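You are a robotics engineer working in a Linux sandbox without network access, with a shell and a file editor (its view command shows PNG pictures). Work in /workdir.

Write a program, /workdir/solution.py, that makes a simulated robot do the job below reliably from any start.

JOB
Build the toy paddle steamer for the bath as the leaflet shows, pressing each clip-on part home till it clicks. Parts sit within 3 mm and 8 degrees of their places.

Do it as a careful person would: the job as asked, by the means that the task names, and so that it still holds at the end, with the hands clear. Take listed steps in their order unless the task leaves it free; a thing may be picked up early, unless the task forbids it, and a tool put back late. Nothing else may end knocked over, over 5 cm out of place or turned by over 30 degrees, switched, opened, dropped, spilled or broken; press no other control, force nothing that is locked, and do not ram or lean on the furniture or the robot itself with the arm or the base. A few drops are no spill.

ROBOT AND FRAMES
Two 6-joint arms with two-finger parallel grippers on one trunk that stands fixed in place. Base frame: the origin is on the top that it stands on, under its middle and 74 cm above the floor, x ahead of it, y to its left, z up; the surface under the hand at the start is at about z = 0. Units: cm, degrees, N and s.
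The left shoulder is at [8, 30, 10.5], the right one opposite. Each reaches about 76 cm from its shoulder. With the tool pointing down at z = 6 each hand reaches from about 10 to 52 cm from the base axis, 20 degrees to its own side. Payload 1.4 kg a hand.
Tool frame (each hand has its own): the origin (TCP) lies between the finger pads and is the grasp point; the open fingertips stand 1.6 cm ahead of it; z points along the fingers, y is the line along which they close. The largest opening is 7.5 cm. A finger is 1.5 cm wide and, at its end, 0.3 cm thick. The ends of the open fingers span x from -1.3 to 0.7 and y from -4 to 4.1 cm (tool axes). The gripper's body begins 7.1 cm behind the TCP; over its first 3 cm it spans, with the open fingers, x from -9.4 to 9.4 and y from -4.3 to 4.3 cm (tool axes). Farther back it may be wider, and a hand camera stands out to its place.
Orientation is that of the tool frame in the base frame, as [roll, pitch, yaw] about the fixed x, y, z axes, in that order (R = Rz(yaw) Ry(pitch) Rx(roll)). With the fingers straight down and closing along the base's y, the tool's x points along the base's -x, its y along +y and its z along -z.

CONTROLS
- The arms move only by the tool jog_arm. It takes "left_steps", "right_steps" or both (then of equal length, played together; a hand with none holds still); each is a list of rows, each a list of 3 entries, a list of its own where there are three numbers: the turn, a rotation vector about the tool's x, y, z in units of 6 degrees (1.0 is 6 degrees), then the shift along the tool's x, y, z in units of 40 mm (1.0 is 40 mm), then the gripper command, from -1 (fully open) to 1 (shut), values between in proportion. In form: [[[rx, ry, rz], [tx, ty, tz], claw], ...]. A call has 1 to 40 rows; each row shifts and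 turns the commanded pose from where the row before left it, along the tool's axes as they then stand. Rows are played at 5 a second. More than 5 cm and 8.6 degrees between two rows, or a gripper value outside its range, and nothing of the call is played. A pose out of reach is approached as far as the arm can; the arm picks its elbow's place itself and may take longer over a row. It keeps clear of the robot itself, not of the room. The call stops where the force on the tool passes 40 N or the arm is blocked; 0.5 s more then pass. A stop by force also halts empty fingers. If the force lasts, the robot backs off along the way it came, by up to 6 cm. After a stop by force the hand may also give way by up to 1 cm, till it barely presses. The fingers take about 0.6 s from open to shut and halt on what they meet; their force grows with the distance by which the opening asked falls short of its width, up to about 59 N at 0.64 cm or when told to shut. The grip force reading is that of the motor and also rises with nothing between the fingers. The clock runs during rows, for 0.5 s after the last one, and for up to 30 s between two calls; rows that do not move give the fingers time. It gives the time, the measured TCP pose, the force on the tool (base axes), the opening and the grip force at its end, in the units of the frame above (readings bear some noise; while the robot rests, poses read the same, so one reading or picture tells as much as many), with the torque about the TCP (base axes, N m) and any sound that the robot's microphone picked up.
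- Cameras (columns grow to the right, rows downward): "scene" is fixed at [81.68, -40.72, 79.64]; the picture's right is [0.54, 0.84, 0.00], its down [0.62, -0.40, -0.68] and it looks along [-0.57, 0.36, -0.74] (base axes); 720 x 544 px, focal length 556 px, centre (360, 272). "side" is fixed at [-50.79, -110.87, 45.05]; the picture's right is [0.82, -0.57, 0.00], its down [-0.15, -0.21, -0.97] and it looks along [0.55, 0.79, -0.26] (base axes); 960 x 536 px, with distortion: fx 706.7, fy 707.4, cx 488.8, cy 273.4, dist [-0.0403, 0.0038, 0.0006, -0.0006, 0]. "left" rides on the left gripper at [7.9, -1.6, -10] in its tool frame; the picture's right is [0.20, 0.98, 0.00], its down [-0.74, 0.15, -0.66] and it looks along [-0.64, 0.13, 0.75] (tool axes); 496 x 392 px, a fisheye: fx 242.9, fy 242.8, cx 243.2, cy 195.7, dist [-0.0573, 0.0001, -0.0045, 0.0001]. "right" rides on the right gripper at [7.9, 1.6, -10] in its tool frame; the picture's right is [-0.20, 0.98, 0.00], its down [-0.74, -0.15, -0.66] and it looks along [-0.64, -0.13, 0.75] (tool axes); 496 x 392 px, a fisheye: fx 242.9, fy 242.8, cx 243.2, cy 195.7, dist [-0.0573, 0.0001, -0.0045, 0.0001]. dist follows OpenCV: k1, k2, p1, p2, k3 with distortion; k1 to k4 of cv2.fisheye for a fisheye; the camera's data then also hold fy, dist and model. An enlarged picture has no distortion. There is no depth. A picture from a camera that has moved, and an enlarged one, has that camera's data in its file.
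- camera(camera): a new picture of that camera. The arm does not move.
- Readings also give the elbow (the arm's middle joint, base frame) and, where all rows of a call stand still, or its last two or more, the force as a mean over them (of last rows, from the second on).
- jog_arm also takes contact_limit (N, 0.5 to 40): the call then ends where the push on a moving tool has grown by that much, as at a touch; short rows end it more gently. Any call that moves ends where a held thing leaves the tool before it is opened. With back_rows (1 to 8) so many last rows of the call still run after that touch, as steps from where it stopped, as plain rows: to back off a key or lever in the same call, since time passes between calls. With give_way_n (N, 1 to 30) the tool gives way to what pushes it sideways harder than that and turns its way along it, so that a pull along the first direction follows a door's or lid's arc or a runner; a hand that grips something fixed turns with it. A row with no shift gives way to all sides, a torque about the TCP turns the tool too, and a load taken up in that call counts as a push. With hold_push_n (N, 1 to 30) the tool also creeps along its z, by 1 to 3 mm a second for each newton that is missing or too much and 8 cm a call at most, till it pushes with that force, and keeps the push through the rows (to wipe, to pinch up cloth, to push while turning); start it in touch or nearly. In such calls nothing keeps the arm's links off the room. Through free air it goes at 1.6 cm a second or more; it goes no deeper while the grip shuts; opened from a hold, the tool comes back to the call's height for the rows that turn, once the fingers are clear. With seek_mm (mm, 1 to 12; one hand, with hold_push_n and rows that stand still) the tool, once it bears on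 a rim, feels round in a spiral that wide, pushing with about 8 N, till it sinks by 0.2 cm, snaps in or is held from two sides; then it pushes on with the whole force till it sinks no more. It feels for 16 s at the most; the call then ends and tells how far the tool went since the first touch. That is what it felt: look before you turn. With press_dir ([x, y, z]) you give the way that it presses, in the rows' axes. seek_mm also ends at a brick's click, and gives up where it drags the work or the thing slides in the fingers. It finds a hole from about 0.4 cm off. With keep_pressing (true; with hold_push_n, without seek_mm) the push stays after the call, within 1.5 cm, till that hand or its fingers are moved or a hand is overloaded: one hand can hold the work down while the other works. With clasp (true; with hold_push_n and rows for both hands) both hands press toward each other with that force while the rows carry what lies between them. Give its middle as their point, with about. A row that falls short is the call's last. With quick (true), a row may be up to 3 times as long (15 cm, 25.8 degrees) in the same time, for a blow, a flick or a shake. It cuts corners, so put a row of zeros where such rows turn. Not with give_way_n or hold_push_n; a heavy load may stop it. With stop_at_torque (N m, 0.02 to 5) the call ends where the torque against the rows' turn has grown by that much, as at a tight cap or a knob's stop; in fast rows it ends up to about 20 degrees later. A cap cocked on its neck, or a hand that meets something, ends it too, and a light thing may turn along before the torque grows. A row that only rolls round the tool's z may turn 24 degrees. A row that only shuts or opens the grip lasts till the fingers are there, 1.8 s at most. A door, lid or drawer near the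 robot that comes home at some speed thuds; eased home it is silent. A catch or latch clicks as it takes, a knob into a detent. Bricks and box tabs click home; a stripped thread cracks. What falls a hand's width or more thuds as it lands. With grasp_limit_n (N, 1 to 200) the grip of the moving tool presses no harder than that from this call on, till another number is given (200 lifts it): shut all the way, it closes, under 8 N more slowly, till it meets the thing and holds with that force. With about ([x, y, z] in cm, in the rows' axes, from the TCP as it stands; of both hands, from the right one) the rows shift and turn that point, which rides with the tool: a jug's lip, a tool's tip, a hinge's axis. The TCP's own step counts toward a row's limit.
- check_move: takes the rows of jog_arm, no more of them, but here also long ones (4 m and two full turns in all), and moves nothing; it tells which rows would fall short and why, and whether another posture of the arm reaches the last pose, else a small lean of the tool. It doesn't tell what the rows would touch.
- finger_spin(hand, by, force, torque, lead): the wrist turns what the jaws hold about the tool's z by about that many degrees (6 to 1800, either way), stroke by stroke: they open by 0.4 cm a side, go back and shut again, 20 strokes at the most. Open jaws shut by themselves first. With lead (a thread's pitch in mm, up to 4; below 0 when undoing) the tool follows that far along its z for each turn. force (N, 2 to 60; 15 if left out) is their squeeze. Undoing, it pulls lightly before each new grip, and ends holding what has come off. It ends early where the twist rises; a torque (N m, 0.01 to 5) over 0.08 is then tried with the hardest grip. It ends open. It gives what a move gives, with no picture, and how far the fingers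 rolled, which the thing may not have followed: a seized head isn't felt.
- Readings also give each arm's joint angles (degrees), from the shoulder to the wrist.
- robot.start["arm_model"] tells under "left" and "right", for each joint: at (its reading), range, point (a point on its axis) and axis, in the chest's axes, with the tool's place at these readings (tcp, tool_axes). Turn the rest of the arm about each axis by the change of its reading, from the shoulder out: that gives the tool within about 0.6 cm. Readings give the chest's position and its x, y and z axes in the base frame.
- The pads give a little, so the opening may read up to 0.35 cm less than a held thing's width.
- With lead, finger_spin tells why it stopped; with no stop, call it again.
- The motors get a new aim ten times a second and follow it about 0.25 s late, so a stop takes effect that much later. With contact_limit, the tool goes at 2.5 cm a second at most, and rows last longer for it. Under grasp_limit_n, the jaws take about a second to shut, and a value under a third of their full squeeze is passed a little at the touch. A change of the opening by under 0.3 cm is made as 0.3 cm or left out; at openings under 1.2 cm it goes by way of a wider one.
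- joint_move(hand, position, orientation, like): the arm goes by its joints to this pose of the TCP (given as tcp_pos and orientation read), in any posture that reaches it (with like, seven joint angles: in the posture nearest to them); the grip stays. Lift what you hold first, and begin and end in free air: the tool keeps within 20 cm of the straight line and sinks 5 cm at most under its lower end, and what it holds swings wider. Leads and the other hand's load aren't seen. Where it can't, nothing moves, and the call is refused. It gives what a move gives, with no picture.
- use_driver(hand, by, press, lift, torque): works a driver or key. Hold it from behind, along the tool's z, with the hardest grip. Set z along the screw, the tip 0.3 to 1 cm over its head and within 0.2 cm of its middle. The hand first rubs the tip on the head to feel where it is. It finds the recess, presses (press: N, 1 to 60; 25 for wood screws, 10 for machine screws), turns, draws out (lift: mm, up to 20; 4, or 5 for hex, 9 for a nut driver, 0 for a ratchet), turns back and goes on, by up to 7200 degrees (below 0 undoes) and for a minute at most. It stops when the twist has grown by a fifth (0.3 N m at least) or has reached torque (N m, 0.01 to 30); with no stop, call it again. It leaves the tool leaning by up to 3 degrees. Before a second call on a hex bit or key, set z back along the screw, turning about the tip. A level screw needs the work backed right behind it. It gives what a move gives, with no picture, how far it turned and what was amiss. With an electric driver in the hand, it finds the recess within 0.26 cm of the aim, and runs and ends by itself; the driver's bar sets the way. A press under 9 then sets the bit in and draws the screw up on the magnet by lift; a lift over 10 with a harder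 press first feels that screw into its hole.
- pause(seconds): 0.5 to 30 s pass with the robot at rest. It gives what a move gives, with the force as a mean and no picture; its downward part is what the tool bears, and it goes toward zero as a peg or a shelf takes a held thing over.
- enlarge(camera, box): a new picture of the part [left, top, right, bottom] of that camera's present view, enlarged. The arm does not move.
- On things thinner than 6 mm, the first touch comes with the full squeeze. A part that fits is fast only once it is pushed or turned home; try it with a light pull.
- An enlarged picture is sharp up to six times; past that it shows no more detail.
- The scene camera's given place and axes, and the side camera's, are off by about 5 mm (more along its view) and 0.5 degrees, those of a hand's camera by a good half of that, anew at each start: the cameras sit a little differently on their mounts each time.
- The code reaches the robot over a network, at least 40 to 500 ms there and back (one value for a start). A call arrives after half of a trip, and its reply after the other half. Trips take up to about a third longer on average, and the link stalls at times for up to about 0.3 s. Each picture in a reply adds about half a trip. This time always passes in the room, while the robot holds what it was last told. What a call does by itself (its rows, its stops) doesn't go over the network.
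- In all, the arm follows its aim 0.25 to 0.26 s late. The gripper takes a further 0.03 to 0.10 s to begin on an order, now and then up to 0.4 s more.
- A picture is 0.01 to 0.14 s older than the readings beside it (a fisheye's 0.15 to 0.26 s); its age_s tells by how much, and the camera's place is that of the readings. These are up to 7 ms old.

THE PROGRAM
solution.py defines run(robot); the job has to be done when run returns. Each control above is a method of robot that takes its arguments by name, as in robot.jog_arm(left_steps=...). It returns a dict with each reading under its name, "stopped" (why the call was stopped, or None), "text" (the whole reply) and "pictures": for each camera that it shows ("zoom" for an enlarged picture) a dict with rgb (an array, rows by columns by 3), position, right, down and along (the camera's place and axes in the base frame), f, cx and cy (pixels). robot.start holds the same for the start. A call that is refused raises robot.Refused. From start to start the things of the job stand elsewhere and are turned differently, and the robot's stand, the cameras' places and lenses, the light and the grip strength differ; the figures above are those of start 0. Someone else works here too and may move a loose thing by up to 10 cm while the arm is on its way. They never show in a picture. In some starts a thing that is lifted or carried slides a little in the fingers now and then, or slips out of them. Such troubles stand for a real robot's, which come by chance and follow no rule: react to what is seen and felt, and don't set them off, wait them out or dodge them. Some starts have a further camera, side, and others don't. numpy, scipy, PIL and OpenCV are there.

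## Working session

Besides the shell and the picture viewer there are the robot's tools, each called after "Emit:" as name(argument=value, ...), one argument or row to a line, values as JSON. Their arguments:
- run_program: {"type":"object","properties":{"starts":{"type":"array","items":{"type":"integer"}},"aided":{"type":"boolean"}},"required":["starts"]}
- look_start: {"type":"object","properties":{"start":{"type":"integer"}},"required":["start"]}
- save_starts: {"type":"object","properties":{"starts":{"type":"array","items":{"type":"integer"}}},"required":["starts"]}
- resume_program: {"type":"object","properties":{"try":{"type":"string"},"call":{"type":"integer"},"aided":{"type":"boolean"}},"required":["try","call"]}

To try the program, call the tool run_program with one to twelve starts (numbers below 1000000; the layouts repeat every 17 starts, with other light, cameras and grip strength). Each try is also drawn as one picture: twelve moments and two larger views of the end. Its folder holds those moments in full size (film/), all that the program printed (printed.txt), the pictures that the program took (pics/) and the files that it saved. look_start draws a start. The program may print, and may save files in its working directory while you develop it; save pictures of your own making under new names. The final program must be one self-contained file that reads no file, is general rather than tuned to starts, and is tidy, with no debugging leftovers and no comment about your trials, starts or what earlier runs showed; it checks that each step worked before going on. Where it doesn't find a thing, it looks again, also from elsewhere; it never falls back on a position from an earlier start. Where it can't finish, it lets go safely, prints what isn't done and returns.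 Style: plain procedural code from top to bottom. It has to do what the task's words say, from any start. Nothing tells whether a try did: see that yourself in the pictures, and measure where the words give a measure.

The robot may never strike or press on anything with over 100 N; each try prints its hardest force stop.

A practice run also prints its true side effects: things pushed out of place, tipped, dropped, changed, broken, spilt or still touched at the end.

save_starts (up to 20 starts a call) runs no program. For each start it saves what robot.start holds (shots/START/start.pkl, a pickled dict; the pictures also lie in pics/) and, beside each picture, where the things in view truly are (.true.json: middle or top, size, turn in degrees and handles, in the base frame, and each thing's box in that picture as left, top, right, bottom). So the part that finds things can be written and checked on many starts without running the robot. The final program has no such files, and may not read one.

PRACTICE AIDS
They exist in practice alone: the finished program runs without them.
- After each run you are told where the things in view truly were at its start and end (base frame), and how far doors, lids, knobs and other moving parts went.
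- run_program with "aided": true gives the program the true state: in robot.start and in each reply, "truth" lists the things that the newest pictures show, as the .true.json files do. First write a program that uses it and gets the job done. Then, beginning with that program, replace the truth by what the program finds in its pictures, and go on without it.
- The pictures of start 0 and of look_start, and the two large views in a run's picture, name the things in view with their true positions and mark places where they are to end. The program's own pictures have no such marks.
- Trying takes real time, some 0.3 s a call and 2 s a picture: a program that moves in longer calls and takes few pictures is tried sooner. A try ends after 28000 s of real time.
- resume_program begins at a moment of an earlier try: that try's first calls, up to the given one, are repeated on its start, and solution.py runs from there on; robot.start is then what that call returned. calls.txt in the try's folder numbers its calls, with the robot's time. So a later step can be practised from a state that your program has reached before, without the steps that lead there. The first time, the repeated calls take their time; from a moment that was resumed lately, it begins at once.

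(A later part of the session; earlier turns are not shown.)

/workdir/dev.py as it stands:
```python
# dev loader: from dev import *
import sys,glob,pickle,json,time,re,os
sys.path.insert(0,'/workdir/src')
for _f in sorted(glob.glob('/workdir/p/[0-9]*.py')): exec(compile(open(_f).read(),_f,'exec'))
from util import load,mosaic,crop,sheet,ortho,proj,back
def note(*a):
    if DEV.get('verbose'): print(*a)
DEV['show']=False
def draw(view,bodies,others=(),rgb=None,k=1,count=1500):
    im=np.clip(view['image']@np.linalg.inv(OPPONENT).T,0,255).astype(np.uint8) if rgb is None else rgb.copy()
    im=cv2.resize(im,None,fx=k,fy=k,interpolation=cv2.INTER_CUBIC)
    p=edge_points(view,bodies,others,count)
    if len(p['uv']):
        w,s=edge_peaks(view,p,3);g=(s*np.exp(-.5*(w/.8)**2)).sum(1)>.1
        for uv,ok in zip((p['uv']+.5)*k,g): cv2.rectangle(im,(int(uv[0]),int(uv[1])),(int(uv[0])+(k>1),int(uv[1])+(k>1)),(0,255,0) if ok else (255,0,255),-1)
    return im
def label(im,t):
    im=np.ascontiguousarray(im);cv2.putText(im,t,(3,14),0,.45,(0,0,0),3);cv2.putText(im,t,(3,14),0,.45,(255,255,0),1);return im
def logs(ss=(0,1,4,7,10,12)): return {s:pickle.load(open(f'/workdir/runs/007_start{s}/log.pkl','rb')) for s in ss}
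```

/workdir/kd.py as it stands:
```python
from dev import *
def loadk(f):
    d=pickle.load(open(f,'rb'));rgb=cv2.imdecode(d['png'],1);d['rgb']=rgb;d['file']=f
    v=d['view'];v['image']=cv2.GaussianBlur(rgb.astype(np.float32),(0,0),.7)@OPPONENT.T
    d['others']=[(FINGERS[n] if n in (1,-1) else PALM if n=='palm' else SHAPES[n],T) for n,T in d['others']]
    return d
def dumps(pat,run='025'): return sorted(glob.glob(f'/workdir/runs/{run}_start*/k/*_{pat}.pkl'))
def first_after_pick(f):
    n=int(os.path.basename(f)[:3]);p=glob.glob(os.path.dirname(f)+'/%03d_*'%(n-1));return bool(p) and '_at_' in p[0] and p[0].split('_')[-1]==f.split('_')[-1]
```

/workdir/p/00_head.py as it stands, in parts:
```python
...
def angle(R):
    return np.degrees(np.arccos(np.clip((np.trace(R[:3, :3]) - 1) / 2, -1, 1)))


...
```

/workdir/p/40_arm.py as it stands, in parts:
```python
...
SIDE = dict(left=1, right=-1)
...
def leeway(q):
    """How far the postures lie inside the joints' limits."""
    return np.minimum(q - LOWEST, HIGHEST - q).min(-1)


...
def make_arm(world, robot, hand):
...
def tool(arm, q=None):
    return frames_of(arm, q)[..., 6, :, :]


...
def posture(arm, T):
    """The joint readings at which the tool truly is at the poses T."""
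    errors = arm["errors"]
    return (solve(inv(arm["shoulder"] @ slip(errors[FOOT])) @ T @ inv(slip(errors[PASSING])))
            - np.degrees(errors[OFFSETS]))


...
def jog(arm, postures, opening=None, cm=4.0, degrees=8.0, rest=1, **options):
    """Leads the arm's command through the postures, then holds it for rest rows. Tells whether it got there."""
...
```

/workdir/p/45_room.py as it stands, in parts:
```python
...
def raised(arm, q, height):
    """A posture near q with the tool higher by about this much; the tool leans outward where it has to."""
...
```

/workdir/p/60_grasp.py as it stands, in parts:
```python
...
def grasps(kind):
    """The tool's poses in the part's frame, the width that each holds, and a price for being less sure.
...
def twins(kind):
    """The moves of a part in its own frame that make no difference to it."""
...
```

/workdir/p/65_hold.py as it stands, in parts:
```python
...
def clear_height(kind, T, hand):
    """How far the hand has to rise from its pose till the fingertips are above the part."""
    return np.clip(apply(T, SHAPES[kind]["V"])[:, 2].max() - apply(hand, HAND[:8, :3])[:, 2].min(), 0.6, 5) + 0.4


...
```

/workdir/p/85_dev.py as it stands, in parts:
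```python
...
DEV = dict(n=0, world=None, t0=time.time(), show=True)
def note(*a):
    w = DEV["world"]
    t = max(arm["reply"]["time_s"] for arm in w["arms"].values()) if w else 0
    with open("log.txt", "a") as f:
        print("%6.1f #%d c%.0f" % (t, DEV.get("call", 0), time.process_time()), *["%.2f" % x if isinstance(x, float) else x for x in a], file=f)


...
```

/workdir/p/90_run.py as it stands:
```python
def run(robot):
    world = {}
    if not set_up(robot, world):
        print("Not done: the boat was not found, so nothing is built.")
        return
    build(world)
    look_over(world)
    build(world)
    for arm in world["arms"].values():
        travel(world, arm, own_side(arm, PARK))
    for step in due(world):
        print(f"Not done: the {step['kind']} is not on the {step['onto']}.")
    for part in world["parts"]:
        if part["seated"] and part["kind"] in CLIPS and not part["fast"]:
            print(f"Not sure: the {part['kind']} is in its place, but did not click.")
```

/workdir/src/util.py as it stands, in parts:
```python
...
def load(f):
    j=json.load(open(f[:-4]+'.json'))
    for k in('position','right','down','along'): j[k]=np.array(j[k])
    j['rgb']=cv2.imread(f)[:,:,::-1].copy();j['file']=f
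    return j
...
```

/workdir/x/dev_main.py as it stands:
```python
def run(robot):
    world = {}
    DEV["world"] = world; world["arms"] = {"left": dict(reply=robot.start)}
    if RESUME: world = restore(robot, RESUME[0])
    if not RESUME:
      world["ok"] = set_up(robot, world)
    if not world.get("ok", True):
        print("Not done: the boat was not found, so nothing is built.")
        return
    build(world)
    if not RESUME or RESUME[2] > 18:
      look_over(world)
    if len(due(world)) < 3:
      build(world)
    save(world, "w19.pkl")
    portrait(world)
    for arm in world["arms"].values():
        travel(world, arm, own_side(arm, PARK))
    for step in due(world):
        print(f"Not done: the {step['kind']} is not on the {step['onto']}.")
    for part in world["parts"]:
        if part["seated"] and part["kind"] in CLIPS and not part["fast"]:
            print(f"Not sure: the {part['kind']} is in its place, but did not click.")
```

```bash
cd /workdir && cat > t44.py <<'E'
from kd import *
w=pickle.load(open('runs/030_start5/w01.pkl','rb')); arm=w['arms']['left']; arm['world']=w
print(np.degrees(arm['errors'][:6]))
for f in sorted(glob.glob('runs/030_start5/k/*at_ballast.pkl'))[5:12]:
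    d=loadk(f); T=d['tool']
    q=posture(arm,T); print(d['call'],q, 'raised',raised(arm,q,1.2), leeway(q))
G=grasps('ballast')[0][378]
for f in sorted(glob.glob('runs/030_start5/k/*at_ballast.pkl'))[6:8]:
    d=loadk(f); E=d['expected']; 
    goal=min((E@t@G for t in twins('ballast')),key=lambda g:angle(g[:3,:3]@d['tool'][:3,:3].T))
    q=posture(arm,goal); over=clear_height('ballast',E,goal); a=raised(arm,q,over); print('goal',goal[:3,3],goal[:3,2],q,over,'above',a,tool(arm,a)[:3,3],'high',raised(arm,a,1.2),tool(arm,raised(arm,a,1.2))[:3,3])
E
python t44.py
```

```text
[-1.18  0.39  0.7   4.1   1.58  0.4 ]
209 [ 15.24  47.77 -39.38  72.55  -2.97 101.43] raised [ 15.24  48.28 -43.03  75.69  -2.97 101.43] 14.448858790572132
211 [ 14.99  57.84 -54.44  79.05  -1.82 101.69] raised [ 14.98  59.48 -60.34  83.33  -1.82 101.69] 7.9459116052716325
213 [ 14.91  61.54 -60.84  76.96  -0.23 101.26] raised [ 14.9   59.8  -60.08  76.74  -0.22 101.26] 9.15658807827193
216 [ 38.79  53.17 -50.54  79.35 -28.74 -75.47] raised [ 38.78  54.58 -55.95  83.35 -28.74 -75.49] 7.6507004214732035
218 [ 38.79  53.17 -50.54  79.35 -28.74 -75.47] raised [ 38.78  54.58 -55.95  83.35 -28.74 -75.49] 7.6507004214732035
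222 [ 20.57  53.58 -49.68  62.67  -7.    13.85] raised [ 20.56  54.81 -54.75  66.51  -7.    13.84] 20.315325059784016
224 [ 18.83  60.95 -60.09  67.39  -0.42  11.07] raised [ 18.82  64.24 -69.37  73.38  -0.42  11.06] 9.910380829395436
goal [56.53 43.64  1.87] [ 0.  0. -1.] [ 14.96  58.03 -48.73  75.88  -1.38 101.27] 2.2605919648726926 above [ 14.95  59.56 -56.82  82.44  -1.38 101.26] [56.53 43.64  4.13] high [ 14.95  57.92 -56.4   82.47  -1.38 101.25] [56.53 43.64  5.33]
goal [56.76 43.64  1.95] [-0. -0. -1.] [ 14.97  59.44 -51.61  77.62  -1.55 101.84] 2.2522155746516566 above [ 14.95  61.64 -61.03  84.84  -1.55 101.82] [56.76 43.64  4.2 ] high [ 14.95  59.95 -60.5   84.81  -1.55 101.82] [56.76 43.64  5.4 ]
```

```bash
cd /workdir && cat build.py; cat > x/exp_wrist.py <<'E'
def run(robot):
    world = dict(robot=robot, parts=[], boat=None, leads=[], snap=0, pop=0)
    DEV["world"] = world
    world["arms"] = {hand: make_arm(world, robot, hand) for hand in SIDE}
    arm = world["arms"]["left"]
    jog(arm, [np.array([0, 0, 5, 70, 0, 0]), np.array([45, 20, -15, 70, 0, 0])])
    for sh, el in ((52, -60), (30, -20)):
      for roll in (0, 60, 101, -101):
        jog(arm, [np.array([45, sh, el, 70, 0, roll])])
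        for p in (75, 78, 81, 84, 87, 80):
            jog(arm, [np.array([45, sh, el, p, 0, roll])], cm=1.5, degrees=4)
            note(arm["aim"], arm["q"] - arm["aim"], arm["force"], arm["reply"]["left_joint angles"], [l for l in arm["reply"]["text"].splitlines() if not l.startswith(("left_", "right_", "chest", "time"))][:3])
E
python build.py dev x/exp_wrist.py
```

```text
import sys,glob,re
# build.py dev [main file] | final
dev=sys.argv[1]=='dev';out=''
files=[f for f in sorted(glob.glob('/workdir/p/[0-8]*.py')) if dev or 'dev' not in f]+[sys.argv[2] if len(sys.argv)>2 else '/workdir/x/dev_main.py' if dev else '/workdir/p/90_run.py']
for f in files:
    s=open(f).read().rstrip('\n')+'\n\n\n'
    if not dev: s=''.join(l for l in s.splitlines(True) if '#DEV' not in l)
    out+=s
import os
if dev: out+='RESUME = %r\n'%(eval(os.environ.get('RES','None')),)
if dev: out+='''_run = run


def run(robot):
    import traceback
    try:
        _run(Spy(robot))
    except Exception:
        note(traceback.format_exc());print("CRASH", traceback.format_exc().splitlines()[-1])
'''
out=out.rstrip('\n')+'\n';compile(out,'solution.py','exec');open('/workdir/solution.py','w').write(out);print(len(out.splitlines()),'lines')
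exec(open('/workdir/lint.py').read())
2763 lines
unused ['build', 'portrait', 'set_up', 'restore']
```

Emit:
run_program(
  starts=[5],
)

```text
start 5: the program ran to its end; ended at 91 s after 57 calls; force stops 0; side effects: none; picture: runs/031_start5/film.png
truly, at the start (base frame, cm): ballast weight middle [50.5, 44.9, 1.3], turned 90.0 degrees; clockwork motor middle [35.9, 37.5, 3.6], turned -28.0 degrees; paddle shaft middle [43.4, 23.4, 3.5], turned -90.0 degrees; boat deck middle [20.6, 2.1, 1.6], turned -169.0 degrees; life ring middle [29.9, 19.7, 1.3], turned -135.0 degrees; life ring middle [32.4, 45.9, 0.4], turned 63.0 degrees; cargo barrel middle [50.1, 34.2, 2.2], turned -108.0 degrees; lookout basket middle [19.9, 18.1, 0.8], turned 86.0 degrees; winding knob middle [43.3, 38.9, 1.5], turned 175.0 degrees; boat cabin middle [40.3, -23.6, 2.9], turned -46.0 degrees; paddle guard middle [30.4, -11.8, 2.1], turned -173.0 degrees; boat funnel middle [41.2, -14.8, 1.9], turned 23.0 degrees; paddle guard middle [15.3, -14.1, 1.2], turned -172.0 degrees; boat funnel middle [34.3, -39.0, 1.0], turned -101.0 degrees; wheelhouse middle [52.8, -28.9, 1.5], turned 2.0 degrees; wheelhouse roof middle [44.0, -36.6, 1.5], turned 76.0 degrees
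truly, at the end (base frame, cm): ballast weight middle [50.5, 44.9, 1.3], turned 90.0 degrees; clockwork motor middle [35.9, 37.5, 3.6], turned -28.0 degrees; paddle shaft middle [43.4, 23.4, 3.5], turned -90.0 degrees; boat deck middle [20.6, 2.1, 1.6], turned -169.0 degrees; life ring middle [29.9, 19.7, 1.3], turned -135.0 degrees; life ring middle [32.4, 45.9, 0.4], turned 63.0 degrees; cargo barrel middle [50.1, 34.2, 2.2], turned -108.0 degrees; lookout basket middle [19.9, 18.1, 0.8], turned 86.0 degrees; winding knob middle [43.3, 38.9, 1.5], turned 175.0 degrees; boat cabin middle [40.3, -23.6, 2.9], turned -46.0 degrees; paddle guard middle [30.4, -11.8, 2.1], turned -173.0 degrees; boat funnel middle [41.2, -14.8, 1.9], turned 23.0 degrees; paddle guard middle [15.3, -14.1, 1.2], turned -172.0 degrees; boat funnel middle [34.3, -39.0, 1.0], turned -101.0 degrees; wheelhouse middle [52.8, -28.9, 1.5], turned 2.0 degrees; wheelhouse roof middle [44.0, -36.6, 1.5], turned 76.0 degrees
```

```bash
cd /workdir && cut -c1-330 runs/031_start5/log.txt | sed -E 's/  +/ /g'
```

```text
 6.4 #3 c0 [ 45. 52. -60. 75. 0. 0.] [ 0.16 0.11 -0.4 -0.31 -0.3 0.23] [-2.8 -3.2 -1.6] [-45.1, 52.1, 0.0, 29.6, 74.7, 89.7, -0.2] ["left joints allow a turn about the tool's z of: [120.0, -120.0]"]
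 7.5 #4 c0 [ 45. 52. -60. 78. 0. 0.] [ 0.11 0.68 -1.96 0.57 -0.21 0.29] [-5.9 -5.4 -2. ] [-45.1, 52.7, 0.0, 28.1, 78.5, 89.8, -0.2] ["left joints allow a turn about the tool's z of: [120.0, -120.0]"]
 8.7 #5 c0 [ 45. 52. -60. 81. 0. 0.] [ 0.12 0.63 -1.03 -0.7 -0.17 0.21] [-2. -2.6 -2.1] [-45.1, 52.5, 0.0, 29.2, 80.2, 89.9, -0.2] ["left joints allow a turn about the tool's z of: [120.0, -120.0]"]
 9.8 #6 c0 [ 45. 52. -60. 84. 0. 0.] [ 0.26 0. 0.54 -3.04 -0.07 0.25] [4.9 4.4 1.2] [-45.3, 52.1, 0.0, 30.4, 81.1, 89.9, -0.3] ["left joints allow a turn about the tool's z of: [120.0, -120.0]"]
 10.9 #7 c0 [ 45. 52. -60. 87. 0. 0.] [ 0.08 0.95 -1.41 -6.43 0.05 0.17] [ 4.8 4.6 -0.9] [-45.1, 53.1, 0.0, 28.3, 80.7, 90.0, -0.2] ["left joints allow a turn about the tool's z of: [120.0, -120.0]"]
 12.5 #8 c0 [ 45. 52. -60. 80. 0. 0.] [ 0.19 0.23 -0.03 0.3 -0.19 0.27] [2.1 2.1 1. ] [-45.2, 52.3, 0.0, 29.8, 80.4, 89.8, -0.2] ["left joints allow a turn about the tool's z of: [120.0, -120.0]"]
 16.4 #10 c0 [ 45. 52. -60. 75. 0. 60.] [ 0.04 0.72 -1.52 0.09 -0.19 -0.16] [-5. -5.5 -2.2] [-45.1, 52.6, 0.0, 28.7, 74.9, 89.8, -59.8] ["left joints allow a turn about the tool's z of: [50.0, -10.0]"]
 17.5 #11 c0 [ 45. 52. -60. 78. 0. 60.] [ 0.04 0.66 -1.3 -0.02 -0.09 -0.21] [-2. -1.8 0. ] [-45.0, 52.7, 0.0, 28.7, 78.0, 89.9, -59.8] ["left joints allow a turn about the tool's z of: [50.0, 0.0]"]
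 18.6 #12 c0 [ 45. 52. -60. 81. 0. 60.] [ 0.02 0.14 0.65 -0.81 -0.04 -0.19] [ 0.2 0.8 -1.7] [-45.0, 52.3, 0.0, 30.4, 80.3, 90.0, -59.8] ["left joints allow a turn about the tool's z of: [50.0, -10.0]"]
 19.8 #13 c0 [ 45. 52. -60. 84. 0. 60.] [ 0.02 0.57 -1.1 -3.82 -0. -0.16] [-5.2 -5.3 -3. ] [-45.0, 52.8, 0.0, 28.5, 80.5, 90.0, -59.8] ["left joints allow a turn about the tool's z of: [50.0, 0.0]"]
 20.9 #14 c0 [ 45. 52. -60. 87. 0. 60.] [ 0.08 0.97 -1.34 -5.96 0.01 -0.16] [ 1. 1.6 -1.4] [-45.1, 52.9, 0.0, 28.9, 80.9, 90.1, -59.8] ["left joints allow a turn about the tool's z of: [50.0, 0.0]"]
 22.5 #15 c0 [ 45. 52. -60. 80. 0. 60.] [ 0.08 0.69 -0.95 0.22 -0.06 -0.17] [4.9 4.1 1.5] [-45.1, 52.8, 0.0, 28.9, 80.3, 89.9, -59.8] ["left joints allow a turn about the tool's z of: [50.0, -10.0]"]
 25.9 #17 c0 [ 45. 52. -60. 75. 0. 101.] [-0.07 0.26 0.28 -0.57 -0.18 -0.31] [5.1 7. 1.5] [-44.9, 52.0, 0.0, 30.8, 74.1, 89.9, -100.7] ["left joints allow a turn about the tool's z of: [10.0, 0.0]"]
 27.1 #18 c0 [ 45. 52. -60. 78. 0. 101.] [-0.1 -0.32 1.28 -0.98 -0.02 -0.38] [5.4 6.5 2.3] [-44.9, 51.7, 0.0, 31.4, 77.0, 89.9, -100.7] ["left joints allow a turn about the tool's z of: [10.0, 0.0]"]
 28.3 #19 c0 [ 45. 52. -60. 81. 0. 101.] [-0.06 0.21 0.3 -0.39 0.01 -0.31] [4.6 5.5 1.6] [-44.9, 52.1, 0.0, 30.5, 80.5, 90.0, -100.7] ["left joints allow a turn about the tool's z of: [10.0, -10.0]"]
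 29.7 #20 c0 [ 45. 52. -60. 84. 0. 101.] [-0.05 -0.8 1.65 -3.14 0.09 -0.2 ] [-5.1 -4.4 -1.9] [-44.9, 51.2, 0.0, 31.6, 80.9, 90.1, -100.8] ["left joints allow a turn about the tool's z of: [10.0, 0.0]"]
 30.9 #21 c0 [ 45. 52. -60. 87. 0. 101.] [-0.12 0.44 -0.05 -5.89 0.17 -0.24] [ 4.2 4.3 -1. ] [-44.9, 52.4, 0.0, 29.9, 81.1, 90.2, -100.8] ["left joints allow a turn about the tool's z of: [10.0, 0.0]"]
 32.5 #22 c0 [ 45. 52. -60. 80. 0. 101.] [ 0.07 -0.05 -0.3 0.26 -0.03 -0.22] [-4.3 -5.5 -2.3] [-45.1, 51.9, 0.0, 29.7, 80.3, 89.9, -100.8] ["left joints allow a turn about the tool's z of: [10.0, -10.0]"]
 40.0 #24 c1 [ 45. 52. -60. 75. 0. -101.] [ 0.01 -0.47 1.63 -1.56 -0.22 0.37] [4.6 4.1 1.3] [-45.0, 51.5, 0.0, 31.7, 73.4, 89.7, 100.7] ["left joints allow a turn about the tool's z of: [0.0, -10.0]"]
 41.1 #25 c1 [ 45. 52. -60. 78. 0. -101.] [ 0.11 0.79 -1.78 0.43 -0.2 0.38] [-3.9 -4.5 -1.9] [-45.1, 52.8, 0.0, 28.3, 78.4, 89.8, 100.7] ["left joints allow a turn about the tool's z of: [0.0, -10.0]"]
 42.2 #26 c1 [ 45. 52. -60. 81. 0. -101.] [ 0.07 -0.43 1.43 -0.6 -0.16 0.29] [ 3.4 3.5 -0.4] [-45.1, 51.6, 0.0, 31.5, 80.4, 89.9, 100.8] ["left joints allow a turn about the tool's z of: [10.0, -10.0]"]
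 43.4 #27 c1 [ 45. 52. -60. 84. 0. -101.] [ 0.06 0.09 -0.54 -2.83 -0. 0.18] [-6.5 -5.9 -4.2] [-45.1, 51.8, 0.0, 30.0, 80.9, 90.0, 100.8] ["left joints allow a turn about the tool's z of: [0.0, -10.0]"]
 44.5 #28 c1 [ 45. 52. -60. 87. 0. -101.] [-0.1 -0.26 0.94 -5.74 0.07 0.2 ] [ 3.7 4.1 -1.3] [-44.9, 51.8, 0.0, 30.8, 81.3, 90.1, 100.8] ["left joints allow a turn about the tool's z of: [0.0, -10.0]"]
 46.1 #29 c1 [ 45. 52. -60. 80. 0. -101.] [ 0.09 0.32 -1.13 -0.02 -0.14 0.19] [-5.7 -5.5 -2.9] [-45.1, 52.4, 0.0, 28.7, 80.1, 89.8, 100.8] ["left joints allow a turn about the tool's z of: [10.0, -10.0]"]
 51.0 #31 c1 [ 45. 30. -20. 75. 0. 0.] [ 0.04 0.35 -0.41 -0.14 0.23 -0.36] [3.4 3.7 0.6] [-45.0, 30.4, 0.0, 69.5, 74.9, 90.2, 0.4] ["left joints allow a turn about the tool's z of: [120.0, -120.0]"]
 52.1 #32 c1 [ 45. 30. -20. 78. 0. 0.] [-0.06 0.32 -0.31 -0.31 0.31 -0.35] [3.3 3.7 1.6] [-45.0, 30.4, 0.0, 69.6, 77.7, 90.3, 0.3] ["left joints allow a turn about the tool's z of: [120.0, -120.0]"]
 53.3 #33 c1 [ 45. 30. -20. 81. 0. 0.] [-0.1 0.24 -0.03 -0.41 0.4 -0.3 ] [-0.6 0.8 -1.5] [-44.9, 30.2, 0.0, 70.0, 80.5, 90.4, 0.3] ["left joints allow a turn about the tool's z of: [120.0, -120.0]"]
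 54.5 #34 c1 [ 45. 30. -20. 84. 0. 0.] [ 0. 0.2 -0.21 -0.39 0.29 -0.2 ] [1.2 0.2 0.4] [-45.0, 30.3, 0.0, 69.7, 83.7, 90.3, 0.2] ["left joints allow a turn about the tool's z of: [120.0, -120.0]"]
 55.7 #35 c1 [ 45. 30. -20. 87. 0. 0.] [-0.07 0.14 0.13 -1.77 0.37 -0.26] [1.9 2.3 0.6] [-44.9, 30.1, 0.0, 70.2, 85.2, 90.4, 0.2] ["left joints allow a turn about the tool's z of: [120.0, -120.0]"]
 57.3 #36 c1 [ 45. 30. -20. 80. 0. 0.] [ 0.05 0.17 0.46 -0.03 0.2 -0.15] [ 0.7 0.1 -0.5] [-45.1, 30.1, 0.0, 70.5, 79.9, 90.2, 0.2] ["left joints allow a turn about the tool's z of: [120.0, -120.0]"]
 61.1 #38 c1 [ 45. 30. -20. 75. 0. 60.] [-0.03 0.09 0.23 -0.69 0.13 -0.33] [3.8 3.9 0.6] [-45.0, 30.0, 0.0, 70.3, 74.2, 90.1, -59.7] ["left joints allow a turn about the tool's z of: [50.0, -180.0]"]
 62.3 #39 c1 [ 45. 30. -20. 78. 0. 60.] [-0. 0.03 0.4 -0.61 0.23 -0.21] [-0.8 -0.9 -2.2] [-45.0, 30.0, 0.0, 70.4, 77.4, 90.2, -59.8] ["left joints allow a turn about the tool's z of: [50.0, -180.0]"]
 63.4 #40 c1 [ 45. 30. -20. 81. 0. 60.] [ 0.03 0.02 0.2 -0.58 0.32 -0.28] [ 1.4 1.4 -0.1] [-45.0, 30.0, 0.0, 70.2, 80.4, 90.3, -59.7] ["left joints allow a turn about the tool's z of: [50.0, -180.0]"]
 64.6 #41 c1 [ 45. 30. -20. 84. 0. 60.] [-0.11 0.03 -0.24 -0.31 0.4 -0.27] [-3.6 -4.3 -1.6] [-44.9, 30.1, 0.0, 69.7, 83.8, 90.4, -59.7] ["left joints allow a turn about the tool's z of: [50.0, -180.0]"]
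 65.7 #42 c1 [ 45. 30. -20. 87. 0. 60.] [ 0.15 -0.08 0.22 -1.8 0.24 -0.27] [5.1 4.5 0.3] [-45.2, 29.9, 0.0, 70.2, 85.2, 90.2, -59.7] ["left joints allow a turn about the tool's z of: [50.0, -20.0]"]
 67.2 #43 c1 [ 45. 30. -20. 80. 0. 60.] [ 0.02 0.03 0.14 0.33 0.06 -0.28] [-2.2 -1.9 -1.3] [-45.0, 30.0, 0.0, 70.2, 80.3, 90.1, -59.7] ["left joints allow a turn about the tool's z of: [50.0, -180.0]"]
 70.7 #45 c1 [ 45. 30. -20. 75. 0. 101.] [ 0.07 -0.02 0.34 -0.79 -0.13 -0.2 ] [4.1 4. 0.7] [-45.0, 30.0, 0.0, 70.4, 74.2, 89.9, -100.7] ["left joints allow a turn about the tool's z of: [10.0, -230.0]"]
 71.9 #46 c1 [ 45. 30. -20. 78. 0. 101.] [-0.05 -0.03 0.18 -0.5 0.07 -0.34] [3.7 4. 1.2] [-45.0, 30.0, 0.0, 70.2, 77.5, 90.0, -100.7] ["left joints allow a turn about the tool's z of: [10.0, -80.0]"]
 73.0 #47 c1 [ 45. 30. -20. 81. 0. 101.] [-0.07 -0.02 0.37 -0.76 0.11 -0.27] [4.8 4.7 1.3] [-45.0, 30.0, 0.0, 70.4, 80.2, 90.1, -100.7] ["left joints allow a turn about the tool's z of: [10.0, -60.0]"]
 74.2 #48 c1 [ 45. 30. -20. 84. 0. 101.] [-0.04 0.01 0.19 -0.69 0.25 -0.34] [ 3.4 2.8 -0.4] [-44.9, 30.0, 0.0, 70.2, 83.2, 90.2, -100.7] ["left joints allow a turn about the tool's z of: [10.0, -40.0]"]
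 75.3 #49 c1 [ 45. 30. -20. 87. 0. 101.] [-0.02 -0.03 0.33 -1.86 0.31 -0.31] [-1.9 -3. -3.2] [-45.0, 30.0, 0.0, 70.3, 85.2, 90.3, -100.6] ["left joints allow a turn about the tool's z of: [10.0, -10.0]"]
 76.8 #50 c1 [ 45. 30. -20. 80. 0. 101.] [-0.05 -0.09 0.43 0.25 0.11 -0.25] [-1.5 -2.2 -2.3] [-44.9, 30.0, 0.0, 70.3, 80.4, 90.1, -100.7] ["left joints allow a turn about the tool's z of: [10.0, -60.0]"]
 84.3 #52 c1 [ 45. 30. -20. 75. 0. -101.] [ 0.03 -0.07 0.46 -0.7 -0.11 0.27] [3.8 4.4 0.6] [-45.1, 29.9, 0.0, 70.5, 74.2, 89.8, 100.7] ["left joints allow a turn about the tool's z of: [230.0, -10.0]"]
 85.5 #53 c1 [ 45. 30. -20. 78. 0. -101.] [-0.02 -0.22 0.78 -0.8 0.02 0.18] [2.9 3.7 0.4] [-45.0, 29.8, 0.0, 70.8, 77.2, 90.0, 100.8] ["left joints allow a turn about the tool's z of: [80.0, -10.0]"]
 86.6 #54 c1 [ 45. 30. -20. 81. 0. -101.] [ 0.12 -0.22 0.71 -0.88 -0.01 0.22] [2.2 2.3 0.1] [-45.1, 29.8, 0.0, 70.6, 80.2, 90.0, 100.8] ["left joints allow a turn about the tool's z of: [60.0, -10.0]"]
 87.8 #55 c1 [ 45. 30. -20. 84. 0. -101.] [ 0.04 -0.18 0.54 -0.77 0.13 0.21] [4.5 4.5 1. ] [-45.1, 29.8, 0.0, 70.6, 83.2, 90.1, 100.8] ["left joints allow a turn about the tool's z of: [40.0, -10.0]"]
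 88.9 #56 c1 [ 45. 30. -20. 87. 0. -101.] [ 0.06 -0.18 0.45 -1.74 0.17 0.19] [ 3.1 3.3 -0.1] [-45.0, 29.8, 0.0, 70.5, 85.2, 90.2, 100.8] ["left joints allow a turn about the tool's z of: [10.0, -10.0]"]
 90.6 #57 c1 [ 45. 30. -20. 80. 0. -101.] [ 0.05 0.12 -0.41 0.7 0.02 0.25] [1.3 0.5 0.8] [-45.0, 30.1, 0.0, 69.6, 80.7, 90.0, 100.8] ["left joints allow a turn about the tool's z of: [60.0, -10.0]"]
```

```bash
cd /workdir
for r in runs/029_start* runs/030_start*; do echo == $r; awk '/STEP/{k=$6} k=="roof"' $r/log.txt | grep "touch\|sought\|MISS\|pressed\|SEEK\|plan roof\|grip off\|snap\|PUT BACK" | grep -v "ODD.*first touch" | sed -E 's/ c[0-9]+ / /; s/\[ +/[/g; s/  +/ /g' | cut -c1-150; done; cat runs/029_start*/log.txt runs/030_start*/log.txt | grep "travel.*short -" | awk '$NF<-0.15' | sed -E 's/  +/ /g' | cut -c1-120
```

```text
== runs/029_start1
1421.9 #964 plan roof take 1.67 (best 1.65) put 2.66 total 4.33 (seat best 1.61) h 1 g 0 165 4 end 0 1 [41.32 -11.17 10.62] 1.00
1450.0 #980 grip off plan [-0.08 0.52 0.02] [0.07 -0. 0.01]
1465.5 #992 touch [0.03 -0.1 0.09] [0.04 -0.05 0.18] entry 0.61 aim [0. 0. 0.] [4.1 2.8 4.7]
1470.2 #996 ODD jog_arm 996 ["right joints allow a turn about the tool's z of: [170.0, -70.0]", 'heard: snap']
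1472.9 #997 pressed True True
== runs/029_start3
== runs/029_start6
1243.7 #1010 plan roof take 1.57 (best 1.50) put 2.03 total 3.60 (seat best 1.57) h 1 g 0 185 3 end 0 1 [44.35 -12.65 10.62] 1.00
1267.4 #1026 grip off plan [0.11 0.55 0.01] [0.11 -0.02 0. ]
1284.1 #1041 touch [0.81 -0.3 0.08] [-0.04 0.1 0.18] entry 0.61 aim [0. 0. 0.] [4. 1. 6.8]
1288.3 #1045 ODD jog_arm 1045 ["right joints allow a turn about the tool's z of: [0.0, -70.0]", 'heard: snap']
1291.1 #1046 pressed True True
== runs/029_start8
== runs/029_start9
1487.1 #990 plan roof take 1.70 (best 1.60) put 1.89 total 3.59 (seat best 1.52) h 1 g 0 185 3 end 0 1 [41.8 -11.03 10.62] 1.00
1512.3 #1004 grip off plan [-0. -0.02 -0. ] [0.02 0.01 0. ]
1531.4 #1018 touch [0.73 0.09 -0.31] [0.03 0.15 0.24] entry 0.61 aim [0. 0. 0.] [3.7 1.9 5.6]
1538.1 #1023 ODD jog_arm 1023 ["right joints allow a turn about the tool's z of: [10.0, -230.0]", 'heard: snap']
1541.7 #1024 pressed True True
== runs/030_start0
1379.0 #1036 plan roof take 1.21 (best 1.03) put 1.75 total 2.96 (seat best 1.39) h 1 g 240 3.58 end 0 1 [37.75 -11.26 10.62] 1.00
1404.9 #1052 grip off plan [-0.14 0.26 0.03] [0.03 0.03 -0.06]
1422.4 #1065 touch [0.12 -0.28 -0.48] [-0.03 -0.04 0.15] entry 0.61 aim [0. 0. 0.] [2.6 2.3 7.6]
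1437.1 #1077 pressed False True
1440.8 #1081 press plan roof right tool z [0.12 0.07 -0.99] [30.86 19.95 -13.05 70.32 -0.39 13.2 ]
1457.0 #1094 ODD jog_arm 1094 ['heard: snap']
== runs/030_start12
1298.8 #999 plan roof take 1.76 (best 1.55) put 2.73 total 4.49 (seat best 2.17) h 1 g 283 3.58 end 0 1 [42.6 -3.63 10.62] 1.00
1328.0 #1015 grip off plan [-0.29 0.1 -0.1 ] [-0.04 0.01 -0.02]
1358.4 #1035 touch [17.57 -1.45 -0.15] [0.15 0.09 0.72] entry 0.61 aim [0. 0. 0.] [4.8 1.6 6.1]
1358.4 #1035 MISS roof 1 bias [0.01 0.02 0.06]
1364.2 #1037 PUT BACK roof inf
1382.2 #1049 plan roof take 1.64 (best 1.64) put 3.11 total 4.75 (seat best 2.17) h 1 g 221 3.58 end 0 1 [42.6 -3.63 10.62] 1.00
1400.9 #1064 grip off plan [0.18 -0.47 -0.08] [-0.1 0.02 -0.06]
1429.8 #1084 touch [3.69 0.06 0.02] [0.15 0.16 1.13] entry 0.61 aim [0. 0. 0.] [-3.7 -2.9 15. ]
1429.8 #1084 MISS roof 1 bias [0. 0. 0.]
1456.0 #1103 touch [18.93 -5.42 0.01] [-0.17 -0.07 0.86] entry 0.61 aim [-0.02 -0.02 0. ] [-2.2 -1.6 18.7]
1474.3 #1104 SEEK [-0.06 0.23 0.1 ] [-6.8 -6.2 7.6] tool z [0.11 0.35 -0.93]
1474.3 #1106 sought [17.88 -4.2 0.22] [-0.26 0.14 0.95] [-6.8 -6.2 7.6]
1474.3 #1106 MISS roof 2 bias [-0.12 -0.25 0.2 ]
1478.1 #1108 PUT BACK roof inf
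1498.2 #1123 plan roof take 2.47 (best 2.07) put 3.08 total 5.55 (seat best 2.17) h 1 g 311 3.58 end 0 19 [42.6 -3.63 10.62] 1.00
1514.7 #1136 grip off plan [-0.06 0.66 -0.05] [0.07 0. 0.02]
1538.3 #1155 touch [-0.35 -0.15 0.45] [0.1 0.1 -0.83] entry 0.61 aim [0. 0. 0.] [0.2 0.5 2.8]
1543.6 #1159 pressed False True
== runs/030_start2
== runs/030_start3
1113.2 #817 plan roof take 1.63 (best 1.49) put 2.29 total 3.93 (seat best 1.84) h 1 g 269 3.58 end 0 1 [41.64 -5.76 10.62] 1.00
1139.4 #833 grip off plan [-0.09 -0.03 -0.02] [-0. -0. -0.01]
1160.7 #849 touch [0.88 -0.01 0.49] [0.01 0.08 0.19] entry 0.61 aim [0. 0. 0.] [4.4 1.8 5.5]
1167.5 #854 ODD jog_arm 854 ['heard: snap']
1171.5 #855 pressed True True
== runs/030_start5
== runs/030_start8
1172.2 #942 plan roof take 1.47 (best 1.20) put 1.82 total 3.29 (seat best 1.70) h 1 g 224 3.58 end 0 1 [42.34 -9.67 10.62] 1.00
1197.5 #958 grip off plan [-1.75 -0.05 0.64] [0.06 -0.02 -0.09]
1211.9 #969 touch [-0.18 -0.05 0.09] [-0.08 0.01 0.61] entry 0.61 aim [0. 0. 0.] [4. 0.9 4.7]
1211.9 #969 MISS roof 1 bias [-0. -0. 0.]
1219.3 #977 touch [0.5 -0.26 -0.55] [0.02 -0.07 0.75] entry 0.61 aim [0.07 -0.03 0. ] [4.6 1.4 6.5]
1237.0 #978 SEEK [-0.04 0.05 -0.29] [-5. -3.2 8.4] tool z [0.1 0.33 -0.94]
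1237.0 #980 sought [0.88 -0.99 1.21] [-0.09 -0.11 0.57] [-5. -3.2 8.4]
1237.0 #980 MISS roof 2 bias [0.01 0.03 -0.02]
1246.2 #989 touch [0.24 -0.38 -0.59] [0.1 0.01 0.73] entry 0.61 aim [0.09 0.08 -0.02] [3.1 1. 12.8]
1263.9 #990 SEEK [-0.06 -0.04 -0.02] [2.5 0. 14.3] tool z [0.13 0.34 -0.93]
1263.9 #992 sought [1.88 -2.38 0.34] [0.07 0.02 0.79] [2.5 0. 14.3]
1263.9 #992 MISS roof 3 bias [-0.05 -0.12 0.09]
1282.8 #1008 touch [-0.07 -0.41 0.22] [-0.06 -0.32 0.62] entry 0.61 aim [0.02 -0.22 0.09] [2.9 2.1 5.5]
1300.7 #1009 SEEK [-0.09 0.11 -0.13] [-2.3 -2.1 11. ] tool z [0.11 0.33 -0.94]
1300.7 #1011 sought [1.12 -1.36 0.03] [-0.06 -0.45 0.62] [-2.3 -2.1 11. ]
1300.7 #1011 MISS roof 4 bias [-0.02 -0.05 0.04]
1319.2 #1027 touch [0.01 -0.44 0.25] [-0.07 -0.18 0.6 ] entry 0.61 aim [0.08 -0.15 0.04] [3.8 2.7 7.1]
1337.2 #1028 SEEK [-0.04 0.08 -0.14] [-3. -1.4 10.7] tool z [0.1 0.34 -0.93]
1337.2 #1030 sought [1.83 -1.33 0.97] [-0.1 -0.16 0.58] [-3. -1.4 10.7]
1337.2 #1030 MISS roof 5 bias [0. 0.01 -0. ]
1339.1 #1031 PUT BACK roof 1.27
1356.9 #1046 plan roof take 1.36 (best 1.25) put 2.13 total 3.49 (seat best 1.70) h 1 g 283 3.58 end 0 1 [42.34 -9.67 10.62] 1.00
1374.9 #1060 grip off plan [0.01 0.01 0. ] [0.05 -0.01 0.05]
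1392.7 #1073 touch [2.92 0.29 -0.83] [0.01 0.01 0.4 ] entry 0.61 aim [0. 0. 0.] [4.1 -1.9 7. ]
1392.7 #1073 MISS roof 1 bias [-0.01 -0.01 -0.13]
1403.7 #1084 touch [0.98 0.1 -0.5 ] [0.02 -0.01 0.43] entry 0.61 aim [-0.11 -0.06 -0.13] [2.2 -1.7 5.6]
1421.6 #1085 SEEK [-0.17 -0.24 -0.3 ] [5.4 1.6 8.8] tool z [0.05 0.6 -0.8 ]
1421.6 #1087 sought [5.77 -3.8 -0.21] [0.01 0.03 0.32] [5.4 1.6 8.8]
1421.6 #1087 MISS roof 2 bias [-0.01 -0. -0.23]
1443.3 #1103 PUT BACK roof 0.53
1458.4 #1117 plan roof take 1.61 (best 1.46) put 2.13 total 3.74 (seat best 1.71) h 1 g 269 3.58 end 0 1 [42.34 -9.67 10.62] 1.00
1471.0 #1130 grip off plan [0.06 -0.4 0.01] [0.09 0. 0.06]
1484.9 #1143 touch [0.91 -0.07 0.57] [0.04 0.09 0.26] entry 0.61 aim [0. 0. 0.] [4.3 0.7 5.1]
1490.0 #1147 ODD jog_arm 1147 ['heard: snap']
1493.3 #1148 pressed True True
1047.2 #712 c98 travel right [ 63.96 -2.28 37.55 32.48 -50.75 61.83] 13 short -0.38
1144.9 #931 c102 travel right [78. 34.53 -8.93 69.43 21.41 72.8 ] 13 short -3.20
1142.7 #780 c117 travel right [-5.96 20.61 7.24 62.08 16.46 83.24] 13 short -0.47
1373.8 #912 c137 travel right [ 82.37 40.06 -24.43 61.76 -10.16 43.08] 13 short -0.85
1394.6 #924 c138 travel right [ 29.01 47.58 -53. 77.81 0.71 -3.28] 13 short -0.20
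1460.4 #1099 c120 travel right [ 84.44 40. -25.6 67.13 -10.19 72.02] 13 short -0.41
 510.6 #353 c98 travel left [-65.04 44.32 -50.91 76.45 -1.4 -2. ] 13 short -71.33
 826.8 #541 c135 travel left [-73.38 27.03 -20.86 63.66 -1.52 -2.64] 13 short -73.29
```

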